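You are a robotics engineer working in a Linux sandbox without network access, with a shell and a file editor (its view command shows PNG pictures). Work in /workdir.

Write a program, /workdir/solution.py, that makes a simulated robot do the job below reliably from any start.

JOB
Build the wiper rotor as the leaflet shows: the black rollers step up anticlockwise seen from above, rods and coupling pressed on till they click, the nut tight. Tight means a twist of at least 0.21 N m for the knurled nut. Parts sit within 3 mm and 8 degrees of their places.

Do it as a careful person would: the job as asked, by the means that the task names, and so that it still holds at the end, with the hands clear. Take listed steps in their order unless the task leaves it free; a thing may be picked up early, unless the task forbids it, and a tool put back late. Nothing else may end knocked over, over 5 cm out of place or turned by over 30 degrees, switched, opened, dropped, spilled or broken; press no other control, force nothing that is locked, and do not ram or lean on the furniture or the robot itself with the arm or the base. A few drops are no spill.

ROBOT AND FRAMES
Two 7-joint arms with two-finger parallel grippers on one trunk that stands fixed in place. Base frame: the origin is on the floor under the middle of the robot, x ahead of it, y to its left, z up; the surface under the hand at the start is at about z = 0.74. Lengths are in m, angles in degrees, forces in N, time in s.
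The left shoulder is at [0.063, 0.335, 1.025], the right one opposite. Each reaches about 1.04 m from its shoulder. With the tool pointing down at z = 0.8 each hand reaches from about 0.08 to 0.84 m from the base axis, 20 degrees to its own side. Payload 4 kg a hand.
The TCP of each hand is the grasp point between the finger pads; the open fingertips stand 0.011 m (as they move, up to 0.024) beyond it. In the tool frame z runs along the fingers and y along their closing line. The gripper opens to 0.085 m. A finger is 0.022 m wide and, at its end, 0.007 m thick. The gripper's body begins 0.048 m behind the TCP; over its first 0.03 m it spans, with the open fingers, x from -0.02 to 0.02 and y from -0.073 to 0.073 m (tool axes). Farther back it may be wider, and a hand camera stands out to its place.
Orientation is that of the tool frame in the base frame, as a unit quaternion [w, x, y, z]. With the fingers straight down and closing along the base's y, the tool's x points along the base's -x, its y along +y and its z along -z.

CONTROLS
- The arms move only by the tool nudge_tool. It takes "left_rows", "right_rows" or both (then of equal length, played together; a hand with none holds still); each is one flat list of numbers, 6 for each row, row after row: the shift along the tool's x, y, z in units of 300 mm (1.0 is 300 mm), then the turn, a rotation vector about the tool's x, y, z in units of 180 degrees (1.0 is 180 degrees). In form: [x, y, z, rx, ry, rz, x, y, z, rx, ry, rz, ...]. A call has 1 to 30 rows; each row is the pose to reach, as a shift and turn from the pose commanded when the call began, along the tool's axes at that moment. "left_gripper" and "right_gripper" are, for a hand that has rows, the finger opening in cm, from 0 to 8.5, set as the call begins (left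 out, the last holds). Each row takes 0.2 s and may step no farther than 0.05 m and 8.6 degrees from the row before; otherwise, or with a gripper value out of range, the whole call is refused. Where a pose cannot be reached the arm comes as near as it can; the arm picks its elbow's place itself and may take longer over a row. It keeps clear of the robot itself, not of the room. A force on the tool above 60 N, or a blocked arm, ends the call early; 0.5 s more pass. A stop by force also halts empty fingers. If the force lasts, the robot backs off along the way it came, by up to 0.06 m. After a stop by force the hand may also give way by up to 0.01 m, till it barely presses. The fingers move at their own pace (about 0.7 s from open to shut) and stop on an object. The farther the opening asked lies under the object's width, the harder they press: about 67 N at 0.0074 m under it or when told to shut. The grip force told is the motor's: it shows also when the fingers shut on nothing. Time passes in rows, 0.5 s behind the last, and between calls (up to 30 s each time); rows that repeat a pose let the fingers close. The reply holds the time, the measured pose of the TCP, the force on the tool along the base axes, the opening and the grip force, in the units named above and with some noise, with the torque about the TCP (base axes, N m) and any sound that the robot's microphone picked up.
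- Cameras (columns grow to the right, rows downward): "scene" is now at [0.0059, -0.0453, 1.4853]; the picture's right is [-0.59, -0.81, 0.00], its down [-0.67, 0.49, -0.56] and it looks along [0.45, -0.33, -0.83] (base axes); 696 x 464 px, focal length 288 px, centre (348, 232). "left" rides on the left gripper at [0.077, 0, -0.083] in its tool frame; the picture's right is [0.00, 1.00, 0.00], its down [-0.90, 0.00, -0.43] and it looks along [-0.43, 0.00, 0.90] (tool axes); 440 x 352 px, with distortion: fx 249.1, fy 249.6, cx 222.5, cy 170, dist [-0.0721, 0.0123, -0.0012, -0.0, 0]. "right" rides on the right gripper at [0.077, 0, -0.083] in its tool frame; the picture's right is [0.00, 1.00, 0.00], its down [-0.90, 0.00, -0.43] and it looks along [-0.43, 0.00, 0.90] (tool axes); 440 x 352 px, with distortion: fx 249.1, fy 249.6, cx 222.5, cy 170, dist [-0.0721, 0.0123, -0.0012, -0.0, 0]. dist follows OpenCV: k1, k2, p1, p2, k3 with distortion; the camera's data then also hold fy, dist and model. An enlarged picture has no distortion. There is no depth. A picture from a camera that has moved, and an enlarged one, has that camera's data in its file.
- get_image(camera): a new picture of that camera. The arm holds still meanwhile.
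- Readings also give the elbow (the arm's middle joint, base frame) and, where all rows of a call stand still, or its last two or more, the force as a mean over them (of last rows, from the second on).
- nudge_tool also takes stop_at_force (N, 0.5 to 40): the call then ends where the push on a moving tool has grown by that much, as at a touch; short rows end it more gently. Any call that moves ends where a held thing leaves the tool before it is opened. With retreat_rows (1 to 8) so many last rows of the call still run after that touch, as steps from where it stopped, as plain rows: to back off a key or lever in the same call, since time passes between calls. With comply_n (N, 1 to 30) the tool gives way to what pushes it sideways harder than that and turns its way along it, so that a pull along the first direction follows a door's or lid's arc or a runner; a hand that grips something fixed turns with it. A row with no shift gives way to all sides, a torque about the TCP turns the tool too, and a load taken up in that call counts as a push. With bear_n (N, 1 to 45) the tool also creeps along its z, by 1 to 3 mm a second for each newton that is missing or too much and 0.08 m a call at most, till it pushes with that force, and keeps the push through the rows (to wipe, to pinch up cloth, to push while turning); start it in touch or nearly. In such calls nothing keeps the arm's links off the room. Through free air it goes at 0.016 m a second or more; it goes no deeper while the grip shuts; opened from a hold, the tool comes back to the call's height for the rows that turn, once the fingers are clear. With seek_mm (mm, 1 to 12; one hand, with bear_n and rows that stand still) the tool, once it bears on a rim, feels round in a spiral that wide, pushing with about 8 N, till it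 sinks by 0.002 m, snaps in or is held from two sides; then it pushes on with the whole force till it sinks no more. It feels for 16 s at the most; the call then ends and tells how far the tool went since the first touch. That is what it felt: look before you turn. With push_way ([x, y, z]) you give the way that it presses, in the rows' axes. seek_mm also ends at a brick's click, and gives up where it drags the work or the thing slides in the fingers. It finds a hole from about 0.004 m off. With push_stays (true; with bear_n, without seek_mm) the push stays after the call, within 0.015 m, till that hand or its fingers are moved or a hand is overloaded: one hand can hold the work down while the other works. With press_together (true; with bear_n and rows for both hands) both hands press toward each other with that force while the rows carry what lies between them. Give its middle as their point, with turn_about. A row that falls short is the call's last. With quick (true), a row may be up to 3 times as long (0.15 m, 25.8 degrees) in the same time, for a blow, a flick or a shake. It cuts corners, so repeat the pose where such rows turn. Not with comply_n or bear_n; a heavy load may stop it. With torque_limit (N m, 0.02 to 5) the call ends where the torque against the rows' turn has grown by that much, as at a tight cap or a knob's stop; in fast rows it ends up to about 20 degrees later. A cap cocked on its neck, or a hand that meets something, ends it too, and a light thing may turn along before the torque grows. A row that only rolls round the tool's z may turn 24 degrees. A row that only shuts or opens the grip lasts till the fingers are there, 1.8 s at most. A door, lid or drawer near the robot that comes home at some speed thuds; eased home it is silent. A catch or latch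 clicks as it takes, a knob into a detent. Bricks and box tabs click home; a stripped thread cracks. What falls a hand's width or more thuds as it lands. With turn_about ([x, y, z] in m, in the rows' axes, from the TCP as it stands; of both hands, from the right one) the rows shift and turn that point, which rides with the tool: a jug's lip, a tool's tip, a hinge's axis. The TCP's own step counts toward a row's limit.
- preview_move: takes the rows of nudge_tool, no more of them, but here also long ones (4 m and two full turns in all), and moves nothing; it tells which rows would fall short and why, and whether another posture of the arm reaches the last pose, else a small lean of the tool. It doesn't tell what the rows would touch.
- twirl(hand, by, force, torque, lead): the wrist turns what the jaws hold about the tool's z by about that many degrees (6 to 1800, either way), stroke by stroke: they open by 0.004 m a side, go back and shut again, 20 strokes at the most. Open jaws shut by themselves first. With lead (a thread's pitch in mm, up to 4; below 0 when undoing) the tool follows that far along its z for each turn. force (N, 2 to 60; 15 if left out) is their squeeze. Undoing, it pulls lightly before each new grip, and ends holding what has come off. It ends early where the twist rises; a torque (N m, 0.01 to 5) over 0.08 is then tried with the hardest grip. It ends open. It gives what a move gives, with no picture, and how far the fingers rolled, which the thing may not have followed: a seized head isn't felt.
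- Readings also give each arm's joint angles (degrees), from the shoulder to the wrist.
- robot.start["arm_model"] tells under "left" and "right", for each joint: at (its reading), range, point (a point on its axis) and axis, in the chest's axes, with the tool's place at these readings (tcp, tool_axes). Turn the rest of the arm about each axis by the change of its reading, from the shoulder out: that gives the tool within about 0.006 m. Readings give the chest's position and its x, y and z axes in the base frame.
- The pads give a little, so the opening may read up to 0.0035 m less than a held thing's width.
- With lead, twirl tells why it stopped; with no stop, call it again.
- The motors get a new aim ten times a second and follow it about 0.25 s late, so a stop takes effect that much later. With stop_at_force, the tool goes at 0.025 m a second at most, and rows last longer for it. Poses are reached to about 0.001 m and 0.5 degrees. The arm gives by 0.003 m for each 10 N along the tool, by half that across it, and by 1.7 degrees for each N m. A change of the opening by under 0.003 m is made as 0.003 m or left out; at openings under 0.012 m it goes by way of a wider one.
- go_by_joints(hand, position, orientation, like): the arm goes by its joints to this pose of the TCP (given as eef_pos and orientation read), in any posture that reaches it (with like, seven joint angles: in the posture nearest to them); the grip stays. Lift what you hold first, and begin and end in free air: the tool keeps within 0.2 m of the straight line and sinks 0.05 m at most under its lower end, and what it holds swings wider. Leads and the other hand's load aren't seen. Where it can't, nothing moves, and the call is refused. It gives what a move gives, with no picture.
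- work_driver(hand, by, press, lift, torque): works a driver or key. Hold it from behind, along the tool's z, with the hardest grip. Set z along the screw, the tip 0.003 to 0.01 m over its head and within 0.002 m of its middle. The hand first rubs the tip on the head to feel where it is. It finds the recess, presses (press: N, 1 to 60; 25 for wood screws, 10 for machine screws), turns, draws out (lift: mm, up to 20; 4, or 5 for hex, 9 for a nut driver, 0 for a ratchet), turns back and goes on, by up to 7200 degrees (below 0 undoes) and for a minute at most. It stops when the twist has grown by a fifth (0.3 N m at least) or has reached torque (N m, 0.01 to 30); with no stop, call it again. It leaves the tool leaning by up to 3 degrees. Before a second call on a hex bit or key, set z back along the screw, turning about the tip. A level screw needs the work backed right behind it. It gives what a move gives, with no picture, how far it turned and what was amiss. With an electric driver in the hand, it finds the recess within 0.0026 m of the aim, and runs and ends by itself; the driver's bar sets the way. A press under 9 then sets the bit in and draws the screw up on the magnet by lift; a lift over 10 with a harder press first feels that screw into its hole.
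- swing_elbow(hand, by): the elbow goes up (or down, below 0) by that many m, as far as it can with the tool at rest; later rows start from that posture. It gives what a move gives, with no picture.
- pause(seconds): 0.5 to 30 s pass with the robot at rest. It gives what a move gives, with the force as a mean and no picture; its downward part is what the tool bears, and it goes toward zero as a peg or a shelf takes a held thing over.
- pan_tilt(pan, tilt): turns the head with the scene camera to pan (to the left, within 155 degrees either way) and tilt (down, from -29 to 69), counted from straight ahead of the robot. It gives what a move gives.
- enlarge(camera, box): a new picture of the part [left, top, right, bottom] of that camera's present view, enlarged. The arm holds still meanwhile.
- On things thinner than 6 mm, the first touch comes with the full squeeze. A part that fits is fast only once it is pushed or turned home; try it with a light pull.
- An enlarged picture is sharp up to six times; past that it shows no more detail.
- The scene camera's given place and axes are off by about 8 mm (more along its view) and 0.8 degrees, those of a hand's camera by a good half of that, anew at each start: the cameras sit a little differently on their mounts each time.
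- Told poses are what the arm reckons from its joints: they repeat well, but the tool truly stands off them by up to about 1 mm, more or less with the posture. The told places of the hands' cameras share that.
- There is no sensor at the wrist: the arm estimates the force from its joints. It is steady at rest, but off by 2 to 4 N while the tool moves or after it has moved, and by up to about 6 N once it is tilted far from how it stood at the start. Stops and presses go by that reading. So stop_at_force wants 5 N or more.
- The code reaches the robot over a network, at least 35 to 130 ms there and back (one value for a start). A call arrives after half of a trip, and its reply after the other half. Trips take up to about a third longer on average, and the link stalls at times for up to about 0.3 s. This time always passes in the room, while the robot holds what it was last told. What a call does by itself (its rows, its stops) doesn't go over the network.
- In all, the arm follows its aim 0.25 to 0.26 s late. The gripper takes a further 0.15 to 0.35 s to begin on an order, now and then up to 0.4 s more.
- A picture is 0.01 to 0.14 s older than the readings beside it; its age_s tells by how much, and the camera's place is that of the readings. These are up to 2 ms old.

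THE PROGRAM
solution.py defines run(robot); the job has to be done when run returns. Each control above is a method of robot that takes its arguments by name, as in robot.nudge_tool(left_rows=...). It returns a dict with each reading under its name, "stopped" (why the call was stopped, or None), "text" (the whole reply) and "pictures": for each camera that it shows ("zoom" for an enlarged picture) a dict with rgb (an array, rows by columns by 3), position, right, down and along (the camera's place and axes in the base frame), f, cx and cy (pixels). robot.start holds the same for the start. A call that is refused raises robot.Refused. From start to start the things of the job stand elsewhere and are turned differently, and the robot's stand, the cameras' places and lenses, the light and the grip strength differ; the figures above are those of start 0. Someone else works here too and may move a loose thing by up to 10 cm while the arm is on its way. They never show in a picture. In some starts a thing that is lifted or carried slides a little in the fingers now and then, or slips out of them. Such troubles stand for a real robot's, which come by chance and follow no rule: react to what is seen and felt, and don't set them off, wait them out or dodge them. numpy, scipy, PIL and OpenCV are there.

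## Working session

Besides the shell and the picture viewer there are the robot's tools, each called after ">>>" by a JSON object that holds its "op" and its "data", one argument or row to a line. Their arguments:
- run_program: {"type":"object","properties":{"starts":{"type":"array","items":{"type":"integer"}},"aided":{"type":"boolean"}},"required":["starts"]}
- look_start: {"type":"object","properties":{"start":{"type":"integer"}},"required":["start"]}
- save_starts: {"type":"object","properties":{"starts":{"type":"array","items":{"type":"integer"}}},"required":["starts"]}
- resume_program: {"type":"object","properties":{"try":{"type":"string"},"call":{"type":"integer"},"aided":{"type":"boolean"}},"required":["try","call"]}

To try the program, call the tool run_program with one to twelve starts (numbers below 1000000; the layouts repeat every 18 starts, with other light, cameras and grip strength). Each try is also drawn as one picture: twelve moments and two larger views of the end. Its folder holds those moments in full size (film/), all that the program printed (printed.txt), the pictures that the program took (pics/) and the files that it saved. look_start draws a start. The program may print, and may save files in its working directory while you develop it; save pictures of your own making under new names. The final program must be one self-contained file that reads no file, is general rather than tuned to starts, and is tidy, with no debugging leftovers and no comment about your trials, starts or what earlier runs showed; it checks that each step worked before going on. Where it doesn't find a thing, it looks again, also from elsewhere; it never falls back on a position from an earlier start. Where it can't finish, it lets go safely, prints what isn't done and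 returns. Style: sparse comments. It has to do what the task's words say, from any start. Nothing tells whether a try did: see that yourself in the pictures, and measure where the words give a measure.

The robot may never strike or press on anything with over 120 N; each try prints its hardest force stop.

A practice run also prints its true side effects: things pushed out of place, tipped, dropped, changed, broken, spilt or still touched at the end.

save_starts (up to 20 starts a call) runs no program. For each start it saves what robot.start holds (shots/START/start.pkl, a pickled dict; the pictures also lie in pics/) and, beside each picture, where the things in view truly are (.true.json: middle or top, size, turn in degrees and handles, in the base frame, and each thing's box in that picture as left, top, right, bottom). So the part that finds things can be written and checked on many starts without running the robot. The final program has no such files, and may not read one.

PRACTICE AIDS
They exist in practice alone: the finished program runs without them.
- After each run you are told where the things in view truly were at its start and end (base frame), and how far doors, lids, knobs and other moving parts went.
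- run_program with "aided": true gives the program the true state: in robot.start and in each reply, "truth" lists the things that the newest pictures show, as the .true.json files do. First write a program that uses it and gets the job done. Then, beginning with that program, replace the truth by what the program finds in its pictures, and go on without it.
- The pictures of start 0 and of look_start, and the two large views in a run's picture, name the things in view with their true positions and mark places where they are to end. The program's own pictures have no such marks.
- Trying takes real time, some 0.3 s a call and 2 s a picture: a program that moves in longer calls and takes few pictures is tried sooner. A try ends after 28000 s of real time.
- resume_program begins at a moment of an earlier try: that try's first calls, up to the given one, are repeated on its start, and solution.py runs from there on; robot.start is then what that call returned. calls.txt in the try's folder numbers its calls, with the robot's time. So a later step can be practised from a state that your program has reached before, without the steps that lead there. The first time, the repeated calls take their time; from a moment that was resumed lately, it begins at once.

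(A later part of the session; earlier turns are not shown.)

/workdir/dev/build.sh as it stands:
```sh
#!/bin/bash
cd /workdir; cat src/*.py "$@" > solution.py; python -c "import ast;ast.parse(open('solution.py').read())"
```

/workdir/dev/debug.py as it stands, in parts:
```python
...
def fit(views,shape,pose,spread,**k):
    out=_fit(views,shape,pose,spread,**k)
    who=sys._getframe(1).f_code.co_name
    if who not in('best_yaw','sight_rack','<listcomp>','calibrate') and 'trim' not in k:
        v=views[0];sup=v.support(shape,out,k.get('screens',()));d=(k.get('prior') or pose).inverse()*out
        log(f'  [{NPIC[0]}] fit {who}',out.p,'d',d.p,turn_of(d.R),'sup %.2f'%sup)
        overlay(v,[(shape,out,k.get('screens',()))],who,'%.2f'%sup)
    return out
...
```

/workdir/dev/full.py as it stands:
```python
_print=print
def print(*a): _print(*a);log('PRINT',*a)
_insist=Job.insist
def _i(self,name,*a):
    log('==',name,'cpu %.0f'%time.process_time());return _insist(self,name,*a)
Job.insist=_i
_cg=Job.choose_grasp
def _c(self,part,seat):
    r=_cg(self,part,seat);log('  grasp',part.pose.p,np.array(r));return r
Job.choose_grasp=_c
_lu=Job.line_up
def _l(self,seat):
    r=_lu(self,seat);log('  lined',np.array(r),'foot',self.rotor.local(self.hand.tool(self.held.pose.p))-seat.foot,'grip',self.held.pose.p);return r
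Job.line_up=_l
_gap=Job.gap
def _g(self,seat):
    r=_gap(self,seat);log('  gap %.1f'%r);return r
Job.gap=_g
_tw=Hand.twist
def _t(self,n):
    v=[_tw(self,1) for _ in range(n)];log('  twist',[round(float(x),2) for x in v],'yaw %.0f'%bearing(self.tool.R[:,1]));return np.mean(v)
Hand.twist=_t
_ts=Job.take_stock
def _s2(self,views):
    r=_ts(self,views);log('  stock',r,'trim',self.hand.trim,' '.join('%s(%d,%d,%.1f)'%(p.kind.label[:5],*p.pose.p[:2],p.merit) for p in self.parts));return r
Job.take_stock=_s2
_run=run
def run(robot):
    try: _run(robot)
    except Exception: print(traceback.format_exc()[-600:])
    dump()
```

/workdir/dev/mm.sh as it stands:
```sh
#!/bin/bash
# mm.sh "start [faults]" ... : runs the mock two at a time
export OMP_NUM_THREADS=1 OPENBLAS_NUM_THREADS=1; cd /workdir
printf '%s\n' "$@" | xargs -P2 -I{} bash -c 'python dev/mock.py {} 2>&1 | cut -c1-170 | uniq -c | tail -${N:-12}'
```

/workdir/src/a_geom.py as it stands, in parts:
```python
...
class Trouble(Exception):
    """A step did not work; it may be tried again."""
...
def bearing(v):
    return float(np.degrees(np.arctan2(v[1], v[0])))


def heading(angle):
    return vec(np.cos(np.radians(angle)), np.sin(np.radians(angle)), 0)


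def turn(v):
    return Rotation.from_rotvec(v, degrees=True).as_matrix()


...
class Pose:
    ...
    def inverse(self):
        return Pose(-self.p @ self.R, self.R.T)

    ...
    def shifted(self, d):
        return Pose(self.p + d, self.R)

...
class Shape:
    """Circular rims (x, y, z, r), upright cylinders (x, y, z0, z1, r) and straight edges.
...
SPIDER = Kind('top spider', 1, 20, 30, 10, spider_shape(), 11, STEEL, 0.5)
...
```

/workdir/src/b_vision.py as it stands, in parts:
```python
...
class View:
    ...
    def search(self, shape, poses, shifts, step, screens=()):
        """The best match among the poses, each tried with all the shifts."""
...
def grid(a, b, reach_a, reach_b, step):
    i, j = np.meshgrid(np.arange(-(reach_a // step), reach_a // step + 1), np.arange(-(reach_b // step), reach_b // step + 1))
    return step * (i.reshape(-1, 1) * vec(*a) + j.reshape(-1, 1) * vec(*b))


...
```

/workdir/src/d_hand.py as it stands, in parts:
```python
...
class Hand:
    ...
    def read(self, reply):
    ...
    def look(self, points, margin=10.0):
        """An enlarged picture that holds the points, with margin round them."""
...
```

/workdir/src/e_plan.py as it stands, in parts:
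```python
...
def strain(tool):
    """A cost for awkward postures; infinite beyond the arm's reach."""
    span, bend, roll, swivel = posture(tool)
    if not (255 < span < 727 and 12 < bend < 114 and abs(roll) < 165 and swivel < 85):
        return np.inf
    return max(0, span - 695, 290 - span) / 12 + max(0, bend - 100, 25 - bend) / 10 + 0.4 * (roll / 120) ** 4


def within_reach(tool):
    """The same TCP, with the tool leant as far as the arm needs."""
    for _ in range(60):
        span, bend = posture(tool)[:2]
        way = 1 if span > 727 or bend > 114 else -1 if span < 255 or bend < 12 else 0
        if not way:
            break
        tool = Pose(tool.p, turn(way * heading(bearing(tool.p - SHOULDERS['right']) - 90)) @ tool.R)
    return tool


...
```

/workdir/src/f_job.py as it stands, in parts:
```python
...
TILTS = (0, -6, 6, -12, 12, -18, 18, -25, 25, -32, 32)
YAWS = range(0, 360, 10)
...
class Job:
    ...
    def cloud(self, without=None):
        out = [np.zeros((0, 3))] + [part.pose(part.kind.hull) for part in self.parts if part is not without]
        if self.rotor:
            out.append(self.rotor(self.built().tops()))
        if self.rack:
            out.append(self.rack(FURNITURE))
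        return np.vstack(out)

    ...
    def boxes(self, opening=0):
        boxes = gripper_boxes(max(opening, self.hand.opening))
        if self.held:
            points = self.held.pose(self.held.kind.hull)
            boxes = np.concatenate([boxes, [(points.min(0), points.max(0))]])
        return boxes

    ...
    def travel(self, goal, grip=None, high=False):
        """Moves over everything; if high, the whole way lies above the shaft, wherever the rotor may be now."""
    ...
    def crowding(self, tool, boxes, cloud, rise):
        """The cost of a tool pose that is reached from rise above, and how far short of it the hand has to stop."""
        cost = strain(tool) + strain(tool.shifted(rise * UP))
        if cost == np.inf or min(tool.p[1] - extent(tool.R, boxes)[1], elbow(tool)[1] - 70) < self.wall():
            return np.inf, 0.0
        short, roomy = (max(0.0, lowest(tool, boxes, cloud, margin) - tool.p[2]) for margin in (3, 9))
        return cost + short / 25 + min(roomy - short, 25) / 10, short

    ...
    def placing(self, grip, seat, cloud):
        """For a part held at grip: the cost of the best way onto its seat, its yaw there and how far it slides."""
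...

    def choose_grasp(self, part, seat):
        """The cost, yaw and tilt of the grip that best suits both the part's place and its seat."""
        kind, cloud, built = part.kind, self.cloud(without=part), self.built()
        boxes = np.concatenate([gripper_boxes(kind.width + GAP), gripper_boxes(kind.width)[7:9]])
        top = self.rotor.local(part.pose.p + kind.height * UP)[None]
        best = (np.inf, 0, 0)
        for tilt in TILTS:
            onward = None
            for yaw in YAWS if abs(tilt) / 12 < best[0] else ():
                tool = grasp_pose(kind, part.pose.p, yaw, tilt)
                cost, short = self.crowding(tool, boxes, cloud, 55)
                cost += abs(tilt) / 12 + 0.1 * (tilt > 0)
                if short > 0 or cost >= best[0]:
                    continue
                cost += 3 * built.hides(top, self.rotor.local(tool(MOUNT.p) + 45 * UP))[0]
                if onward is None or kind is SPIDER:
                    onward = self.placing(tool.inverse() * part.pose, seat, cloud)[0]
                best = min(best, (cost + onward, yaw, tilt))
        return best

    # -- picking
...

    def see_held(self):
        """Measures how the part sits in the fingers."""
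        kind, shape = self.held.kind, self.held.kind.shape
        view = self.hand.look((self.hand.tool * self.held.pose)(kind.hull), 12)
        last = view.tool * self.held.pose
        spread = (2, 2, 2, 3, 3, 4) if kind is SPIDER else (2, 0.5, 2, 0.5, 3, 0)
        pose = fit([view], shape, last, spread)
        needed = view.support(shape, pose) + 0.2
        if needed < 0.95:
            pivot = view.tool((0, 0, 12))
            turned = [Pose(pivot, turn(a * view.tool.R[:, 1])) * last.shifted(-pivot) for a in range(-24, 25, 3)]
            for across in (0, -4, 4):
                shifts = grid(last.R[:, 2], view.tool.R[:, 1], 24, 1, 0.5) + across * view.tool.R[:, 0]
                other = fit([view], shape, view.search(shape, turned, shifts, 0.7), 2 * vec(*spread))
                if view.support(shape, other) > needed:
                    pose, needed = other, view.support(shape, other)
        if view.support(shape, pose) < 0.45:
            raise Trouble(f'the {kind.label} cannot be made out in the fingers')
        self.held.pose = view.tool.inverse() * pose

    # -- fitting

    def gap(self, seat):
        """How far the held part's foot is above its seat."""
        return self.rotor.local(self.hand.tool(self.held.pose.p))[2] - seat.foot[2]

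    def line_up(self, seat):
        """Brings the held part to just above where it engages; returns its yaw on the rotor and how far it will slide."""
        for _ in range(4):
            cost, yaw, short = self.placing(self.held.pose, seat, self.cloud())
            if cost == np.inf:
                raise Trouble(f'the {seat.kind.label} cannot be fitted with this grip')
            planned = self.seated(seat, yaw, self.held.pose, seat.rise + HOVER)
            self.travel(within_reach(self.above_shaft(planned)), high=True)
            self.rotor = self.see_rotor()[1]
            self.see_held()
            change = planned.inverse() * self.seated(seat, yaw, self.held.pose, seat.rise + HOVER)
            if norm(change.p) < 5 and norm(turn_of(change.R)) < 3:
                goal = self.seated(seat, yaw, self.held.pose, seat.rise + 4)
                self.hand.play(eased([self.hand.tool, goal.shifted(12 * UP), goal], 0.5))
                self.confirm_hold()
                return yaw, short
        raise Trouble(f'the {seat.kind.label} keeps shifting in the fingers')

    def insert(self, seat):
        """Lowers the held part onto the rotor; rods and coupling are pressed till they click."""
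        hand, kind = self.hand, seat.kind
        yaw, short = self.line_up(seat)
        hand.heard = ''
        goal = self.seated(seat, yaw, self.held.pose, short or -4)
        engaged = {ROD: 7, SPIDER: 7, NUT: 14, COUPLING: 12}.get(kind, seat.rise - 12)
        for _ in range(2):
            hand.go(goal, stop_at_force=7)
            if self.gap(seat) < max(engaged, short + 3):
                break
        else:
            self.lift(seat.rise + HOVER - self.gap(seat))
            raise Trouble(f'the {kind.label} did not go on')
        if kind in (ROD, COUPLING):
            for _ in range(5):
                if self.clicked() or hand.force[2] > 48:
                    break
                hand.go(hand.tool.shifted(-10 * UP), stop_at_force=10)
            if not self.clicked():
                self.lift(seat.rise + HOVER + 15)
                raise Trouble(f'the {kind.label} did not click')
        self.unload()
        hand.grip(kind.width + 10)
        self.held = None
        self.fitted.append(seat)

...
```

View /workdir/pics/a.png

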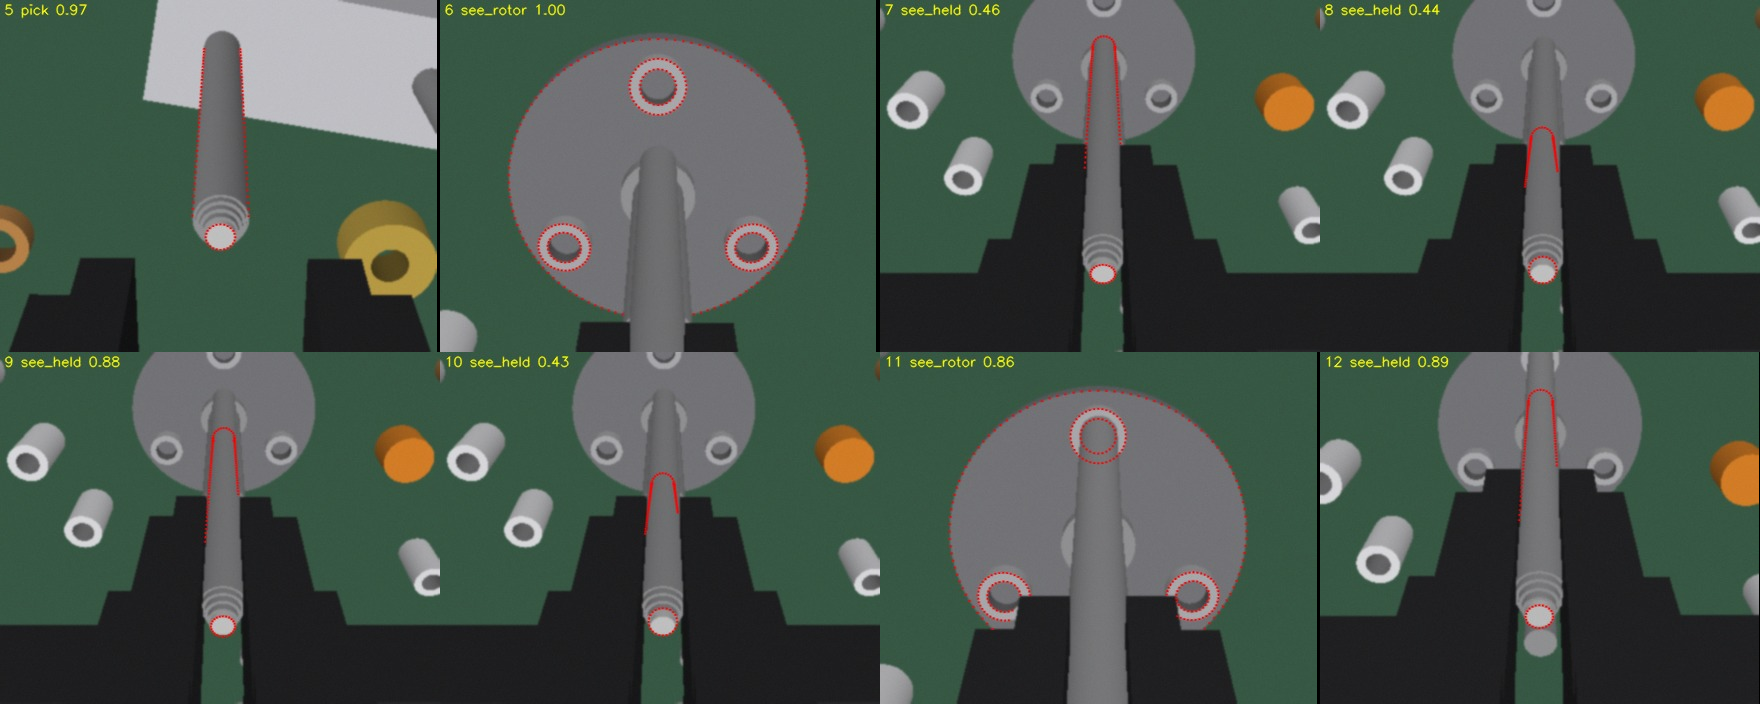

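```bash
cd /workdir && python - <<'E'
p='src/f_job.py';s=open(p).read()
a=s.index("    def see_held(self):");b=s.index("    # -- fitting")
s=s[:a]+'''    def see_held(self, widely=False):
        """Measures how the part sits in the fingers; returns how well the picture bears that out."""
        kind, shape = self.held.kind, self.held.kind.shape
        view = self.hand.look((self.hand.tool * self.held.pose)(kind.hull), 22 if widely else 12)
        last = view.tool * self.held.pose
        spread = (2, 2, 2, 3, 3, 4) if kind is SPIDER else (2, 0.5, 2, 0.5, 3, 0)
        pose = fit([view], shape, last, spread)
        if widely:
            pivot, needed = view.tool((0, 0, 12)), view.support(shape, pose) + 0.05
            turned = [Pose(pivot, turn(a * view.tool.R[:, 1])) * last.shifted(-pivot) for a in np.arange(-24, 25, 1.5)]
            for across in (0, -4, 4):
                shifts = grid(last.R[:, 2], view.tool.R[:, 1], 24, 1, 0.5) + across * view.tool.R[:, 0]
                other = fit([view], shape, view.search(shape, turned, shifts, 0.7), spread)
                if view.support(shape, other) > needed:
                    pose, needed = other, view.support(shape, other) + 0.05
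        support = view.support(shape, pose)
        if support > (0.45 if widely else 0.72):
            self.held.pose = view.tool.inverse() * pose
        return support

    def inspect(self):
        """Measures the held part beside the rotor, with the mat behind it."""
        tool = self.hand.tool
        asides = [within_reach(tool.shifted(120 * heading(bearing(tool.R[:, 1]) + a))) for a in (0, 180, -40, 220)]
        for aside in sorted(asides, key=lambda t: round(self.crowding(t, self.boxes(), self.cloud(), 0)[0] / 3, 0))[:2]:
            self.travel(aside, high=True)
            if self.see_held(widely=True) > 0.45:
                return
        raise Trouble(f'the {self.held.kind.label} cannot be made out in the fingers')

'''+s[b:]
s=s.replace("""        for _ in range(4):
            cost, yaw, short = self.placing(""","""        inspected = False
        for _ in range(5):
            cost, yaw, short = self.placing(""")
s=s.replace("""            self.see_held()
            change =""","""            if not inspected and (self.held.merit < 1 or self.see_held() <= 0.72):
                self.inspect()
                inspected = True
                continue
            change =""")
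s=s.replace("""        hand.heard = ''
        goal =""","""        hand.heard, self.held.merit = '', 0
        goal =""")
s=s.replace("def choose_grasp(self, part, seat):","def choose_grasp(self, part, seat, finely=False):")
s=s.replace("""        for tilt in TILTS:
            onward = None
            for yaw in YAWS if abs(tilt) / 12 < best[0] else ():""","""        for tilt in sorted(range(-39, 37, 3), key=abs) if finely else TILTS:
            onward = None
            for yaw in range(0, 360, 4 if finely else 10) if abs(tilt) / 12 < best[0] else ():""")
s=s.replace("""                best = min(best, (cost + onward, yaw, tilt))
        return best
""","""                best = min(best, (cost + onward, yaw, tilt))
        return best if finely or best[0] < np.inf else self.choose_grasp(part, seat, True)
""")
open(p,'w').write(s)
p='src/e_plan.py';s=open(p).read()
s=s.replace("not (255 < span < 727","not (249 < span < 727").replace("if span < 255 or bend < 12","if span < 249 or bend < 12")
open(p,'w').write(s)
p='dev/full.py';s=open(p).read()
s=s.replace("def _c(self,part,seat):\n    r=_cg(self,part,seat)","def _c(self,part,seat,*a):\n    r=_cg(self,part,seat,*a)")
open(p,'w').write(s)
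p='dev/debug.py';s=open(p).read()
s=s.replace("""'sup %.2f'%sup)
""","""'sup %.2f'%sup,*(['%.2f'%v.support(Shape([r],cores=shape.walls+shape.cores),out) for r in shape.rims[:4]] if who=='see_held' else []))
""")
open(p,'w').write(s)
E
dev/build.sh dev/debug.py dev/full.py; time dev/mm.sh 0 14 13 3
```

```text
      1 the nut holds 0.47 N m
      1 The rotor is built.
      1 MOCK end 14 on 19 / 19 t 509 calls 284 pics 89 real 34
      1 the nut holds 0.41 N m
      1 The rotor is built.
      1 MOCK end 0 on 19 / 19 t 555 calls 296 pics 87 real 34
      1 the nut holds 0.45 N m
      1 The rotor is built.
      1 MOCK end 3 on 19 / 19 t 541 calls 296 pics 87 real 37
      1 the nut holds 0.39 N m
      1 The rotor is built.
      1 MOCK end 13 on 19 / 19 t 509 calls 285 pics 89 real 38
real	1m12.561s
user	2m21.266s
sys	0m1.588s
```

>>> {"op": "run_program", "data": {
  "starts": [0,1,4,8,14,15]
}}

```text
start 0: the program ran to its end; ended at 164 s after 95 calls; force stops 0; side effects: none; picture: runs/014_start0/film.png
truly, at the start (base frame, m): rotor shaft middle [0.406, -0.404, 0.836], turned -105.0 degrees; thrust ring middle [0.559, -0.084, 0.744], turned -110.0 degrees; short roller middle [0.312, -0.084, 0.75], turned -69.0 degrees; long roller middle [0.327, -0.025, 0.758], turned -45.0 degrees; long roller middle [0.488, 0.114, 0.758], turned 20.0 degrees; thrust ring middle [0.317, 0.078, 0.744], turned -102.0 degrees; long roller middle [0.384, -0.099, 0.758], turned -113.0 degrees; short roller middle [0.502, -0.061, 0.75], turned -170.0 degrees; long roller middle [0.539, -0.007, 0.758], turned -177.0 degrees; thrust ring middle [0.318, 0.026, 0.744], turned 33.0 degrees; long roller middle [0.441, 0.015, 0.758], turned -103.0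 degrees; long roller middle [0.432, -0.072, 0.758], turned 176.0 degrees; short roller middle [0.569, -0.167, 0.75], turned -55.0 degrees; top spider middle [0.453, -0.207, 0.75], turned -14.0 degrees; distributor dish middle [0.226, -0.484, 0.747], turned -95.0 degrees; guide rod middle [0.625, -0.235, 0.807], turned -90.0 degrees
truly, at the end (base frame, m): rotor shaft middle [0.407, -0.405, 0.836], turned -105.0 degrees; thrust ring middle [0.438, -0.374, 0.765], turned 139.0 degrees; short roller middle [0.312, -0.084, 0.75], turned -69.0 degrees; long roller middle [0.327, -0.025, 0.758], turned -45.0 degrees; long roller middle [0.488, 0.114, 0.758], turned 20.0 degrees; thrust ring middle [0.317, 0.078, 0.744], turned -102.0 degrees; long roller middle [0.384, -0.099, 0.758], turned -113.0 degrees; short roller middle [0.502, -0.061, 0.75], turned -170.0 degrees; long roller middle [0.539, -0.007, 0.758], turned -177.0 degrees; thrust ring middle [0.318, 0.026, 0.744], turned 33.0 degrees; long roller middle [0.441, 0.015, 0.758], turned -103.0 degrees; long roller middle [0.432, -0.072, 0.758], turned 176.0 degrees; short roller middle [0.569, -0.167, 0.75], turned -55.0 degrees; top spider middle [0.453, -0.207, 0.75], turned -14.0 degrees; guide rod middle [0.418, -0.448, 0.812], turned -155.0 degrees; guide rod middle [0.364, -0.393, 0.812], turned -135.0 degrees
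calibrating the camera: the move was cut short
thrust ring on rod B: the hand fell short of its goal
thrust ring on rod B: the hand fell short of its goal
thrust ring on rod B: the hand fell short of its goal
thrust ring on rod B: the hand fell short of its goal
thrust ring on rod B: the hand fell short of its goal
thrust ring on rod B: the hand fell short of its goal
thrust ring on rod B: the hand fell short of its goal
Stopped: thrust ring on rod B keeps failing. Not done: thrust ring on rod B, thrust ring on rod C, black roller in layer 1 of rod A, white roller in layer 1 of rod B, white roller in layer 1 of rod C, white roller in layer 2 of rod A, black roller in layer 2 of rod B, white roller in layer 2 of rod C, white roller in layer 3 of rod A, white roller in layer 3 of rod B, black roller in layer 3 of rod C, top spider, distributor dish, knurled nut, coupling

start 1: the program ran to its end; ended at 437 s after 269 calls; force stops 0; side effects: rotor ring0 on the floor; picture: runs/014_start1/film.png
truly, at the start (base frame, m): rotor shaft middle [0.733, -0.136, 0.836], turned -170.0 degrees; thrust ring middle [0.374, 0.112, 0.744], turned 93.0 degrees; short roller middle [0.473, -0.126, 0.75], turned -119.0 degrees; long roller middle [0.523, -0.034, 0.758], turned 122.0 degrees; long roller middle [0.524, 0.023, 0.758], turned 89.0 degrees; thrust ring middle [0.555, -0.175, 0.744], turned 100.0 degrees; long roller middle [0.613, -0.064, 0.758], turned 15.0 degrees; short roller middle [0.613, -0.147, 0.75], turned 84.0 degrees; long roller middle [0.465, -0.075, 0.758], turned 61.0 degrees; thrust ring middle [0.355, -0.019, 0.744], turned 115.0 degrees; long roller middle [0.406, -0.13, 0.758], turned -52.0 degrees; long roller middle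 [0.525, -0.112, 0.758], turned -5.0 degrees; short roller middle [0.655, 0.074, 0.75], turned 24.0 degrees; top spider middle [0.48, -0.328, 0.75], turned -98.0 degrees; distributor dish middle [0.43, -0.474, 0.747], turned 82.0 degrees; guide rod middle [0.775, -0.235, 0.807], turned -90.0 degrees
truly, at the end (base frame, m): rotor shaft middle [0.733, -0.136, 0.836], turned -170.0 degrees; thrust ring middle [-3.196, 3.939, 0.004], turned -50.0 degrees; short roller middle [0.473, -0.126, 0.75], turned -119.0 degrees; long roller middle [0.523, -0.034, 0.758], turned 122.0 degrees; long roller middle [0.524, 0.023, 0.758], turned 89.0 degrees; thrust ring middle [0.725, -0.094, 0.765], turned -92.0 degrees; long roller middle [0.613, -0.064, 0.758], turned 15.0 degrees; short roller middle [0.613, -0.147, 0.75], turned 84.0 degrees; long roller middle [0.465, -0.075, 0.758], turned 61.0 degrees; thrust ring middle [0.699, -0.164, 0.765], turned 136.0 degrees; long roller middle [0.406, -0.13, 0.758], turned -52.0 degrees; long roller middle [0.525, -0.112, 0.758], turned -5.0 degrees; short roller middle [0.655, 0.074, 0.75], turned 24.0 degrees; top spider middle [0.48, -0.328, 0.75], turned -98.0 degrees; distributor dish middle [0.43, -0.474, 0.747], turned 82.0 degrees; guide rod middle [0.725, -0.093, 0.812], turned -140.0 degrees
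guide rod B: the guide rod did not click
guide rod B: the guide rod did not click
guide rod B: the guide rod did not click
thrust ring on rod A: the fingers did not close on the thrust ring
thrust ring on rod C: the move was cut short
thrust ring on rod C: the move was cut short
thrust ring on rod C: the move was cut short
thrust ring on rod C: the hand fell short of its goal
thrust ring on rod C: the hand fell short of its goal
thrust ring on rod C: the hand fell short of its goal
thrust ring on rod C: the hand fell short of its goal
Stopped: thrust ring on rod C keeps failing. Not done: thrust ring on rod C, black roller in layer 1 of rod A, white roller in layer 1 of rod B, white roller in layer 1 of rod C, white roller in layer 2 of rod A, black roller in layer 2 of rod B, white roller in layer 2 of rod C, white roller in layer 3 of rod A, white roller in layer 3 of rod B, black roller in layer 3 of rod C, top spider, distributor dish, knurled nut, coupling

start 4: the program ran to its end; ended at 907 s after 572 calls; force stops 0; side effects: rotor coupling is still touched; picture: runs/014_start4/film.png
truly, at the start (base frame, m): rotor shaft middle [0.557, -0.215, 0.836], turned 82.0 degrees; thrust ring middle [0.71, -0.047, 0.744], turned -133.0 degrees; short roller middle [0.652, -0.089, 0.75], turned 135.0 degrees; long roller middle [0.432, 0.013, 0.758], turned -45.0 degrees; long roller middle [0.557, 0.045, 0.758], turned -7.0 degrees; thrust ring middle [0.424, -0.087, 0.744], turned -139.0 degrees; long roller middle [0.721, 0.006, 0.758], turned 150.0 degrees; short roller middle [0.579, -0.016, 0.75], turned 19.0 degrees; long roller middle [0.519, -0.008, 0.758], turned 6.0 degrees; thrust ring middle [0.657, 0.045, 0.744], turned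 89.0 degrees; long roller middle [0.638, -0.023, 0.758], turned -134.0 degrees; long roller middle [0.341, 0.002, 0.758], turned 12.0 degrees; short roller middle [0.608, 0.069, 0.75], turned 7.0 degrees; top spider middle [0.38, -0.266, 0.75], turned 178.0 degrees; distributor dish middle [0.407, -0.371, 0.747], turned -64.0 degrees; guide rod middle [0.725, -0.235, 0.807], turned -90.0 degrees
truly, at the end (base frame, m): rotor shaft middle [0.629, -0.276, 0.836], turned 81.0 degrees; thrust ring middle [0.612, -0.235, 0.765], turned 12.0 degrees; short roller middle [0.612, -0.234, 0.779], turned 116.0 degrees; long roller middle [0.613, -0.235, 0.843], turned -123.0 degrees; long roller middle [0.672, -0.282, 0.823], turned -63.0 degrees; thrust ring middle [0.601, -0.309, 0.765], turned -89.0 degrees; long roller middle [0.613, -0.235, 0.807], turned 98.0 degrees; short roller middle [0.601, -0.309, 0.815], turned 60.0 degrees; long roller middle [0.671, -0.282, 0.787], turned -54.0 degrees; thrust ring middle [0.672, -0.283, 0.765], turned -101.0 degrees; long roller middle [0.602, -0.311, 0.787], turned -95.0 degrees; long roller middle [0.602, -0.31, 0.843], turned 12.0 degrees; short roller middle [0.673, -0.282, 0.851], turned -143.0 degrees; top spider middle [0.625, -0.265, 0.873], turned -158.0 degrees; distributor dish middle [0.628, -0.276, 0.89], turned -41.0 degrees; guide rod middle [0.601, -0.31, 0.812], turned 161.0 degrees
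calibrating the camera: the rotor is not where it was
thrust ring on rod A: the move was cut short
black roller in layer 1 of rod A: the black roller has left the fingers
black roller in layer 3 of rod C: the move was cut short
the nut holds 0.13 N m
the nut holds 0.00 N m
the nut holds -0.01 N m
coupling: the coupling did not click
coupling: the coupling did not click
coupling: the coupling did not click
coupling: the coupling did not click
coupling: the coupling did not click
coupling: the coupling did not click
coupling: the coupling did not go on
Stopped: coupling keeps failing. Not done: coupling

start 8: the program ran to its end; ended at 791 s after 482 calls; force stops 0; side effects: rotor coupling is still touched; picture: runs/014_start8/film.png
truly, at the start (base frame, m): rotor shaft middle [0.682, -0.119, 0.836], turned 175.0 degrees; thrust ring middle [0.588, 0.126, 0.744], turned 124.0 degrees; short roller middle [0.467, 0.087, 0.75], turned 154.0 degrees; long roller middle [0.726, 0.09, 0.758], turned 109.0 degrees; long roller middle [0.393, -0.387, 0.758], turned -126.0 degrees; thrust ring middle [0.514, 0.08, 0.744], turned -23.0 degrees; long roller middle [0.783, -0.063, 0.758], turned -130.0 degrees; short roller middle [0.375, -0.155, 0.75], turned -106.0 degrees; long roller middle [0.674, 0.158, 0.758], turned -4.0 degrees; thrust ring middle [0.474, 0.14, 0.744], turned -22.0 degrees; long roller middle [0.476, 0.0, 0.758], turned 64.0 degrees; long roller middle [0.664, -0.014, 0.758], turned 42.0 degrees; short roller middle [0.573, -0.119, 0.75], turned 107.0 degrees; top spider middle [0.479, -0.291, 0.75], turned -86.0 degrees; distributor dish middle [0.496, -0.13, 0.747], turned -5.0 degrees; guide rod middle [0.775,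 -0.185, 0.807], turned -90.0 degrees
truly, at the end (base frame, m): rotor shaft middle [0.684, -0.118, 0.836], turned 175.0 degrees; thrust ring middle [0.644, -0.137, 0.765], turned 138.0 degrees; short roller middle [0.644, -0.136, 0.815], turned 150.0 degrees; long roller middle [0.688, -0.074, 0.807], turned 23.0 degrees; long roller middle [0.644, -0.136, 0.843], turned -84.0 degrees; thrust ring middle [0.688, -0.074, 0.765], turned -93.0 degrees; long roller middle [0.719, -0.143, 0.787], turned -17.0 degrees; short roller middle [0.72, -0.143, 0.851], turned -73.0 degrees; long roller middle [0.688, -0.074, 0.843], turned -101.0 degrees; thrust ring middle [0.719, -0.143, 0.765], turned -129.0 degrees; long roller middle [0.719, -0.143, 0.823], turned -22.0 degrees; long roller middle [0.643, -0.137, 0.787], turned 31.0 degrees; short roller middle [0.687, -0.074, 0.779], turned 151.0 degrees; top spider middle [0.674, -0.122, 0.873], turned -66.0 degrees; distributor dish middle [0.684, -0.118, 0.89], turned -12.0 degrees; guide rod middle [0.688, -0.074, 0.812], turned -155.0 degrees
the nut holds 0.16 N m
the nut holds 0.26 N m
the nut holds 0.32 N m
coupling: the coupling did not click
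coupling: the coupling did not click
coupling: the coupling did not click
coupling: the coupling did not go on
coupling: the coupling did not go on
coupling: the coupling did not go on
coupling: the coupling did not go on
Stopped: coupling keeps failing. Not done: coupling

start 14: the program ran to its end; ended at 686 s after 429 calls; force stops 0; side effects: rotor coupling is still touched; picture: runs/014_start14/film.png
truly, at the start (base frame, m): rotor shaft middle [0.4, -0.057, 0.836], turned -97.0 degrees; thrust ring middle [0.537, -0.124, 0.744], turned -69.0 degrees; short roller middle [0.595, 0.106, 0.75], turned -156.0 degrees; long roller middle [0.292, 0.059, 0.758], turned 20.0 degrees; long roller middle [0.448, -0.244, 0.758], turned -3.0 degrees; thrust ring middle [0.508, 0.02, 0.744], turned -145.0 degrees; long roller middle [0.287, -0.001, 0.758], turned -50.0 degrees; short roller middle [0.348, 0.144, 0.75], turned -3.0 degrees; long roller middle [0.378, 0.063, 0.758], turned -137.0 degrees; thrust ring middle [0.495, 0.128, 0.744], turned 139.0 degrees; long roller middle [0.278, -0.06, 0.758], turned -147.0 degrees; long roller middle [0.547, -0.067, 0.758], turned 146.0 degrees; short roller middle [0.622, -0.098, 0.75], turned -122.0 degrees; top spider middle [0.271, -0.299, 0.75], turned -163.0 degrees; distributor dish middle [0.478, -0.355, 0.747], turned -124.0 degrees; guide rod middle [0.625, -0.185, 0.807], turned -90.0 degrees
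truly, at the end (base frame, m): rotor shaft middle [0.4, -0.056, 0.836], turned -97.0 degrees; thrust ring middle [0.356, -0.051, 0.765], turned -101.0 degrees; short roller middle [0.418, -0.095, 0.851], turned -103.0 degrees; long roller middle [0.427, -0.02, 0.843], turned -17.0 degrees; long roller middle [0.357, -0.05, 0.843], turned 11.0 degrees; thrust ring middle [0.426, -0.021, 0.765], turned 174.0 degrees; long roller middle [0.425, -0.02, 0.807], turned -88.0 degrees; short roller middle [0.427, -0.02, 0.779], turned -50.0 degrees; long roller middle [0.356, -0.051, 0.787], turned 176.0 degrees; thrust ring middle [0.418, -0.096, 0.765], turned -180.0 degrees; long roller middle [0.418, -0.095, 0.787], turned -98.0 degrees; long roller middle [0.418, -0.096, 0.823], turned -150.0 degrees; short roller middle [0.357, -0.051, 0.815], turned -140.0 degrees; top spider middle [0.389, -0.054, 0.873], turned -97.0 degrees; distributor dish middle [0.4, -0.055, 0.89], turned -81.0 degrees; guide rod middle [0.426, -0.02, 0.812], turned -47.0 degrees
the nut holds 0.38 N m
coupling: the coupling did not go on
coupling: the coupling did not go on
coupling: the coupling did not go on
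coupling: the coupling did not go on
coupling: the coupling did not go on
coupling: the coupling did not click
coupling: the coupling did not click
Stopped: coupling keeps failing. Not done: coupling

start 15: the program ran to its end; ended at 888 s after 543 calls; force stops 0; side effects: rotor coupling is still touched; picture: runs/014_start15/film.png
truly, at the start (base frame, m): rotor shaft middle [0.338, -0.35, 0.836], turned -37.0 degrees; thrust ring middle [0.354, 0.018, 0.744], turned 77.0 degrees; short roller middle [0.433, 0.031, 0.75], turned 134.0 degrees; long roller middle [0.536, 0.103, 0.758], turned 9.0 degrees; long roller middle [0.57, -0.068, 0.758], turned 78.0 degrees; thrust ring middle [0.486, 0.011, 0.744], turned -112.0 degrees; long roller middle [0.685, -0.041, 0.758], turned -61.0 degrees; short roller middle [0.308, -0.036, 0.75], turned 175.0 degrees; long roller middle [0.272, 0.065, 0.758], turned 90.0 degrees; thrust ring middle [0.613, -0.12, 0.744], turned -68.0 degrees; long roller middle [0.669, -0.09, 0.758], turned -102.0 degrees; long roller middle [0.6, -0.257, 0.758], turned -62.0 degrees; short roller middle [0.538, -0.26, 0.75], turned -135.0 degrees; top spider middle [0.422, -0.141, 0.75], turned -165.0 degrees; distributor dish middle [0.603, -0.346, 0.747], turned -84.0 degrees; guide rod middle [0.675, -0.235, 0.807], turned -90.0 degrees
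truly, at the end (base frame, m): rotor shaft middle [0.339, -0.35, 0.836], turned -58.0 degrees; short roller middle [0.378, -0.37, 0.851], turned 56.0 degrees; long roller middle [0.303, -0.373, 0.843], turned -149.0 degrees; long roller middle [0.377, -0.37, 0.787], turned -20.0 degrees; thrust ring middle [0.378, -0.37, 0.765], turned 177.0 degrees; long roller middle [0.337, -0.305, 0.843], turned -150.0 degrees; short roller middle [0.303, -0.373, 0.815], turned 137.0 degrees; long roller middle [0.338, -0.305, 0.807], turned 85.0 degrees; thrust ring middle [0.338, -0.306, 0.765], turned 63.0 degrees; long roller middle [0.379, -0.37, 0.823], turned -171.0 degrees; long roller middle [0.302, -0.372, 0.787], turned 173.0 degrees; short roller middle [0.338, -0.307, 0.779], turned -102.0 degrees; top spider middle [0.339, -0.339, 0.873], turned -178.0 degrees; distributor dish middle [0.339, -0.349, 0.89], turned -112.0 degrees; guide rod middle [0.378, -0.37, 0.812], turned -129.0 degrees; guide rod middle [0.302, -0.373, 0.812], turned 152.0 degrees
calibrating the camera: the pictures of the rotor do not agree
calibrating the camera: the move was cut short
calibrating the camera: the move was cut short
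calibrating the camera: the move was cut short
calibrating the camera: the move was cut short
calibrating the camera: the move was cut short
the nut holds -0.09 N m
the nut holds 0.12 N m
the nut holds 0.27 N m
coupling: the coupling did not click
coupling: the coupling did not click
coupling: the coupling did not go on
coupling: the coupling did not go on
coupling: the coupling did not go on
coupling: the coupling did not go on
coupling: the coupling did not click
Stopped: coupling keeps failing. Not done: coupling
```

```bash
cd /workdir; for s in 0 1 4 15; do echo "--- $s"; grep -B3 "PRINT.*\(cut short\|fell short\)" runs/014_start$s/log.txt | cut -c1-190 | head -24; done
```

```text
--- 0
play<travel<calibrate t=33.2 [ 478.2 -346.   958.2] F [ 1.4  0.  -0.5] w 85.3 g 0 
  [2] fit see_rotor [ 404.6 -405.4  737.3] d [-1.5 -0.1 -2.7] [ 0. -0.  0.] sup 0.90
play<travel<calibrate t=34.8 [ 462.4 -361.8  965.8] F [ 0.5  0.3 -1.5] w 85.3 g 0 5 (right hand): the arm was blocked; the commanded pose is n
PRINT calibrating the camera: the move was cut short
--
  grasp [318.2  27.  740. ] [  3.1 230.    0. ]
play<travel<pick t=154.1 [342.6 -54.6 838.7] F [ 0.8 -0.5 -0.9] w 35.9 g 0 
play<travel<pick t=154.9 [343.6 -53.4 838.7] F [ 0.2  0.6 -0.4] w 35.9 g 0 
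PRINT thrust ring on rod B: the hand fell short of its goal
  grasp [318.2  27.  740. ] [  3.1 230.    0. ]
play<travel<pick t=156.4 [344.3 -52.8 839. ] F [ 0.3  0.5 -0.1] w 35.9 g 0 
PRINT thrust ring on rod B: the hand fell short of its goal
  grasp [318.2  27.  740. ] [  3.1 230.    0. ]
play<travel<pick t=158.0 [344.5 -52.4 839. ] F [ 1.1 -0.5 -0.5] w 35.9 g 0 
PRINT thrust ring on rod B: the hand fell short of its goal
  grasp [318.2  27.  740. ] [  3.1 230.    0. ]
play<travel<pick t=159.6 [344.4 -52.5 838.9] F [ 1.1 -0.5 -0.5] w 35.9 g 0 
PRINT thrust ring on rod B: the hand fell short of its goal
  grasp [318.2  27.  740. ] [  3.1 230.    0. ]
play<travel<pick t=161.1 [345.2 -51.7 838.7] F [ 2.  -0.5 -0.3] w 35.9 g 0 
PRINT thrust ring on rod B: the hand fell short of its goal
  grasp [318.2  27.  740. ] [  3.1 230.    0. ]
play<travel<pick t=162.7 [345.6 -50.7 839.1] F [1.8 0.1 0.3] w 35.9 g 0 
PRINT thrust ring on rod B: the hand fell short of its goal
--- 1
play<grip<close_on t=262.6 [383.4 114.  768.7] F [-1.  -0.1 -0.1] w 21.3 g 52 
play<go<lift t=263.8 [383.9 114.1 794.2] F [-0.6 -0.5 -1.7] w 21.3 g 52 
play<travel<line_up t=266.2 [386.5 113.  960.8] F [-0.6 -1.3  0.8] w 0.0 g 42 9 (right hand): the held thing left the tool; the commanded  heard: thud
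PRINT thrust ring on rod C: the move was cut short
--
play<travel<survey t=339.3 [ 450.    29.5 1121.2] F [ 1.2 -0.6 -1.2] w 85.3 g 0 
play<travel<survey t=341.5 [ 299.7   30.6 1120.1] F [ 1.3 -0.1 -0.3] w 85.3 g 0 
play<travel<survey t=344.4 [ 300.  -217.1 1119.7] F [-0.4 -0.5 -0.7] w 85.3 g 0 11 (right hand): the arm was blocked (upper arm on something
PRINT thrust ring on rod C: the move was cut short
--
play<travel<survey t=363.4 [ 450.6   31.2 1119.3] F [ 1.8 -1.6  0.2] w 85.3 g 0 
play<travel<survey t=365.4 [ 300.4   29.2 1120.5] F [ 1.  -0.3  0.4] w 85.3 g 0 
play<travel<survey t=368.4 [ 300.1 -192.1 1120.8] F [-0.2  0.  -1.3] w 85.3 g 0 10 (right hand): the arm was blocked (upper arm on something
PRINT thrust ring on rod C: the move was cut short
--
play<travel<survey t=374.0 [ 619.6 -169.2 1120. ] F [-0.2 -0.9  0.3] w 85.3 g 0 
  stock False trim [-3.3  2.1  6.8  0.1  0.1 -0.5] black(613,-146,2.9) black(474,-124,2.3) black(656,75,1.5) white(407,-129,3.8) white(524,-32,1.9) white(525,-110,1.9) white(524,24,1.9) whit
play<travel<survey t=384.3 [ 616.6 -126.4 1120.6] F [ 0.5 -0.8  0.4] w 85.3 g 0 
PRINT thrust ring on rod C: the hand fell short of its goal
--
play<travel<survey t=391.7 [ 620.2 -170.5 1120.3] F [-0.7 -1.1 -0.4] w 85.3 g 0 
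  stock False trim [-3.3  2.1  6.8  0.1  0.1 -0.5] black(614,-145,2.9) black(474,-125,2.6) black(656,75,1.5) white(406,-130,3.8) white(525,-111,1.9) white(614,-63,1.9) white(523,23,1.9) whit
play<travel<survey t=401.8 [ 616.  -126.1 1120.4] F [-0.1 -1.7 -0.2] w 85.3 g 0 
PRINT thrust ring on rod C: the hand fell short of its goal
--- 4
play<grip<close_on t=125.0 [711.5 -47.1 767.7] F [ 0.2 -0.9 -0.1] w 21.1 g 39 
play<go<lift t=126.2 [710.7 -46.9 793.3] F [-0.3 -0.2 -1.4] w 21.1 g 39 
play<travel<line_up t=130.2 [ 623.6 -213.2  970.4] F [ 0.9  0.3 -1.5] w 0.0 g 32 17 (right hand): the held thing left the tool; the commanded heard: thud
PRINT thrust ring on rod A: the move was cut short
--
play<grip<close_on t=448.5 [608.6  69.8 768.6] F [-0.1  0.1  1. ] w 26.0 g 39 
play<go<lift t=449.7 [608.3  69.2 793.6] F [ 0.   0.  -1.8] w 26.0 g 39 
play<travel<line_up t=453.8 [ 665.4 -238.6  969.5] F [ 0.  -1.  -0.3] w 0.0 g 27 17 (right hand): the held thing left the tool; the commanded heard: thud
PRINT black roller in layer 3 of rod C: the move was cut short
--- 15
play<travel<calibrate t=41.2 [ 347.7 -335.   966.8] F [1.5 1.7 0.6] w 85.2 g 0 
  [5] fit see_rotor [ 341.5 -354.4  740.6] d [-0.3 -0.3 -0.1] [-0.   0.   0.1] sup 0.96
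play<travel<calibrate t=46.6 [ 305.1 -348.1  959.2] F [1.6 0.9 0. ] w 85.2 g 0 20 (right hand): the arm was blocked (upper arm on something
PRINT calibrating the camera: the move was cut short
play<travel<calibrate t=51.1 [ 347.9 -335.1  967. ] F [ 1.2 -0.3  0.3] w 85.2 g 0 
  [6] fit see_rotor [ 341.4 -354.6  740.8] d [-0.4 -0.1  0.1] [-0.   0.   0.1] sup 0.97
play<travel<calibrate t=56.6 [ 304.2 -348.7  959.2] F [ 0.9 -0.8  0.3] w 85.2 g 0 20 (right hand): the arm was blocked (upper arm on something
PRINT calibrating the camera: the move was cut short
play<travel<calibrate t=61.4 [ 347.4 -335.3  967. ] F [ 1.1  0.3 -0.9] w 85.2 g 0 
  [7] fit see_rotor [ 341.3 -354.5  740.8] d [-0.2 -0.1  0.1] [-0.   0.   0.1] sup 0.96
play<travel<calibrate t=67.0 [ 302.1 -351.2  958.6] F [ 2.2 -1.5 -1.5] w 85.2 g 0 21 (right hand): the arm was blocked (upper arm on something
PRINT calibrating the camera: the move was cut short
play<travel<calibrate t=71.8 [ 347.9 -335.   967.3] F [ 1.   0.4 -1.2] w 85.2 g 0 
  [8] fit see_rotor [ 341.3 -354.4  740.8] d [-0.2 -0.1  0.1] [-0.   0.   0.2] sup 0.95
play<travel<calibrate t=77.7 [ 300.1 -350.1  957.2] F [ 0.1 -1.1 -1. ] w 85.2 g 0 22 (right hand): the arm was blocked (upper arm on something
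PRINT calibrating the camera: the move was cut short
--
play<travel<calibrate t=87.8 [ 301.5 -344.5  961.8] F [-0.1 -1.4 -0.6] w 85.2 g 0 
  [10] fit see_rotor [ 342.8 -345.2  741.3] d [ 0.2 -0.2  0.7] [-0.  -0.   0.1] sup 0.98
play<travel<calibrate t=89.6 [ 302.5 -348.8  960.9] F [ 0.  -0.9 -0.9] w 85.2 g 0 2 (right hand): the arm was blocked (upper arm on something 
PRINT calibrating the camera: the move was cut short
```

```bash
cd /workdir && sed -n '/== coupling/,$p' runs/014_start8/log.txt | cut -c1-150 | head -60; ls runs/014_start8 | grep -v '^o'
```

```text
== coupling cpu 33
  grasp [ 566.8 -173.8  740. ] [  0.7 170.   -6. ]
play<travel<pick t=694.5 [ 564.6 -174.7  810.8] F [ 0.3 -0.8 -0.1] w 48.0 g 0 
  [78] fit pick [ 566.6 -175.1  740.2] d [0.2 0.  0.2] [-0.  0. -0.] sup 0.99
play<go<pick t=695.9 [ 564.3 -174.4  790.5] F [ 0.2 -1.7  0. ] w 48.0 g 0 
play<go<pick t=697.3 [ 564.3 -175.2  768.6] F [ 0.7 -2.3  1. ] w 48.0 g 0 
play<grip<close_on t=698.7 [ 564.2 -175.1  768.4] F [ 0.6 -2.2  1.1] w 33.6 g 37 
play<go<lift t=699.9 [ 564.5 -175.   793.2] F [ 0.8  0.1 -1.1] w 33.6 g 37 
play<travel<line_up t=703.2 [ 681.6 -119.8  983.6] F [-0.3 -0.9  0.5] w 33.6 g 37 
  [79] fit see_rotor [ 684.3 -119.3  741.4] d [ 0.3  0.2 -0.1] [ 0.  -0.  -0.8] sup 0.75
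  [80] fit see_held [ 683.8 -119.9  955.1] d [ 0.2  0.3 -0.1] [-0.2  0.3  0. ] sup 0.96 0.95
play<line_up<_l t=704.9 [ 682.  -119.6  965.6] F [ 0.3 -0.4  0.5] w 33.6 g 37 
  lined [110.   0.] foot [-0.1  0.2 21.9] grip [-0.8  0.3 28.4]
play<go<insert t=706.4 [ 681.  -120.3  953.7] F [-0.2 -0.7 -1.9] w 33.6 g 37 3 (right hand): the force on the tool changed by as much as 
  gap 9.9
play<go<insert t=707.7 [ 681.2 -120.4  952.5] F [-3.5 -1.3  0.3] w 33.6 g 37 2 (right hand): the force on the tool changed by as much as 
play<go<insert t=708.9 [ 681.2 -120.4  951.7] F [-3.6 -1.3 -0.4] w 33.6 g 37 2 (right hand): the force on the tool changed by as much as 
play<go<insert t=710.2 [ 681.2 -120.4  951.6] F [-3.8 -1.1 -0.1] w 33.6 g 37 2 (right hand): the force on the tool changed by as much as 
play<go<insert t=711.5 [ 681.2 -120.4  951.5] F [-3.7 -0.9 -0.5] w 33.6 g 37 2 (right hand): the force on the tool changed by as much as 
play<go<insert t=712.7 [ 681.2 -120.4  951.4] F [-4.1 -0.8  0. ] w 33.6 g 37 2 (right hand): the force on the tool changed by as much as 
play<go<lift t=714.1 [ 681.6 -119.1 1006. ] F [ 0.5 -0.9 -0.8] w 33.6 g 37 
PRINT coupling: the coupling did not click
play<travel<line_up t=715.8 [ 682.6 -120.   984. ] F [-1.4 -1.4  0.8] w 33.6 g 37 
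  [81] fit see_rotor [ 684.  -119.7  741.5] d [-0.4  0.2  0.1] [ 0.  -0.   0.1] sup 0.77
play<travel<inspect t=717.8 [ 669.2 -238.1  984.3] F [-0.1 -0.5 -0.8] w 33.6 g 37 
  [82] fit see_held [ 671.1 -238.8  956.2] d [ 0.3  0.1 -0.2] [-0.1 -0.4 -0. ] sup 0.99 0.98
  [83] fit see_held [ 671.1 -238.8  956.2] d [ 0.3  0.1 -0.2] [-0.1 -0.4 -0. ] sup 0.99 0.98
  [84] fit see_held [ 670.6 -238.8  954. ] d [ 0.2  0.1 -0. ] [ 0.  -1.8  0. ] sup 0.62 0.57
  [85] fit see_held [ 669.5 -239.1  962. ] d [-0.1  0.   0.8] [ 0.  -0.6 -0. ] sup 0.79 0.95
play<travel<line_up t=720.0 [ 683.4 -119.7  983.8] F [ 0.  -0.2 -0.6] w 33.6 g 36 
  [86] fit see_rotor [ 683.9 -119.1  740.8] d [-0.2  0.1 -0.7] [ 0. -0.  0.] sup 0.72
play<line_up<_l t=721.5 [ 682.2 -118.1  964.5] F [ 0.1 -2.   1.5] w 33.6 g 37 
  lined [90.  0.] foot [ 0.2 -0.  21.1] grip [-1.2  0.5 28.6]
play<go<insert t=723.1 [ 680.9 -119.   951.8] F [ 0.6 -0.1 -5. ] w 33.6 g 37 3 (right hand): the force on the tool changed by as much as 
  gap 8.4
play<go<insert t=724.1 [ 680.9 -119.   951.8] F [-5.5 -1.5  7.4] w 33.6 g 36 
play<go<insert t=725.4 [ 680.8 -118.8  950.2] F [-2.7 -1.3 -0.8] w 33.6 g 37 2 (right hand): the force on the tool changed by as much as 
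play<go<insert t=726.6 [ 680.8 -118.8  950.2] F [-3.4 -1.  -0.2] w 33.6 g 37 2 (right hand): the force on the tool changed by as much as 
play<go<insert t=727.7 [ 680.9 -118.8  950.2] F [-3.2 -1.1 -0.4] w 33.6 g 36 2 (right hand): the force on the tool changed by as much as 
play<go<insert t=729.0 [ 680.9 -118.8  950.1] F [-4.4 -1.1 -0.1] w 33.6 g 38 2 (right hand): the force on the tool changed by as much as 
play<go<lift t=730.3 [ 681.6 -118.  1004.3] F [ 0.3 -1.3 -0.9] w 33.6 g 37 
PRINT coupling: the coupling did not click
play<travel<line_up t=731.6 [ 683.2 -118.3  984. ] F [ 0.3 -0.4  0.5] w 33.6 g 37 
  [87] fit see_rotor [ 684.1 -119.2  741.1] d [-0.1 -0.2  0.3] [ 0. -0. -0.] sup 0.74
play<travel<inspect t=734.4 [ 669.5 -236.5  985.2] F [ 0.1 -0.7  0.1] w 33.6 g 37 
  [88] fit see_held [ 671.4 -237.3  957.1] d [ 0.1 -0.   0.1] [ 0.  -0.5  0. ] sup 0.99 0.98
  [89] fit see_held [ 671.4 -237.3  957.1] d [ 0.1 -0.   0.1] [ 0.  -0.5  0. ] sup 0.99 0.98
  [90] fit see_held [ 670.6 -237.2  954.4] d [ 0.   0.  -0.1] [ 0.  -0.9  0. ] sup 0.64 0.60
  [91] fit see_held [ 670.5 -237.3  960.5] d [-0.5  0.1 -1. ] [-0.   2.6  0. ] sup 1.00 1.00
play<travel<line_up t=737.3 [ 683.1 -120.2  982.7] F [-0.7 -0.5 -0.3] w 33.6 g 37 
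  [92] fit see_rotor [ 684.2 -119.4  741.1] d [-0.2 -0.1  0. ] [ 0. -0. -0.] sup 0.74
play<line_up<_l t=738.8 [ 681.8 -118.9  965.4] F [-0.1 -1.5  0.2] w 33.6 g 37 
  lined [90.  0.] foot [-0.2  0.3 21.7] grip [-1.3  0.4 28.6]
play<go<insert t=740.3 [ 680.8 -119.2  951.8] F [-1.1 -0.2 -2.7] w 33.6 g 36 3 (right hand): the force on the tool changed by as much as 
  gap 8.1
play<go<insert t=741.6 [ 680.8 -119.2  951.8] F [-2.4 -1.2 -0.1] w 33.6 g 37 2 (right hand): the force on the tool changed by as much as 
play<go<insert t=743.0 [ 680.8 -119.2  951.6] F [-3.2 -1.  -0.5] w 33.6 g 37 2 (right hand): the force on the tool changed by as much as 
play<go<insert t=744.2 [ 680.8 -119.3  951.6] F [-4.  -1.4  0.3] w 33.6 g 37 2 (right hand): the force on the tool changed by as much as 
play<go<insert t=745.4 [ 680.9 -119.2  951.5] F [-3.6 -1.  -0.3] w 33.6 g 37 2 (right hand): the force on the tool changed by as much as 
play<go<insert t=746.7 [ 680.9 -119.3  951.5] F [-3.8 -1.1  0.3] w 33.6 g 37 2 (right hand): the force on the tool changed by as much as 
calls.txt
film
film.png
joints.npy
log.txt
pics
printed.txt
solution.py
views.pkl
```

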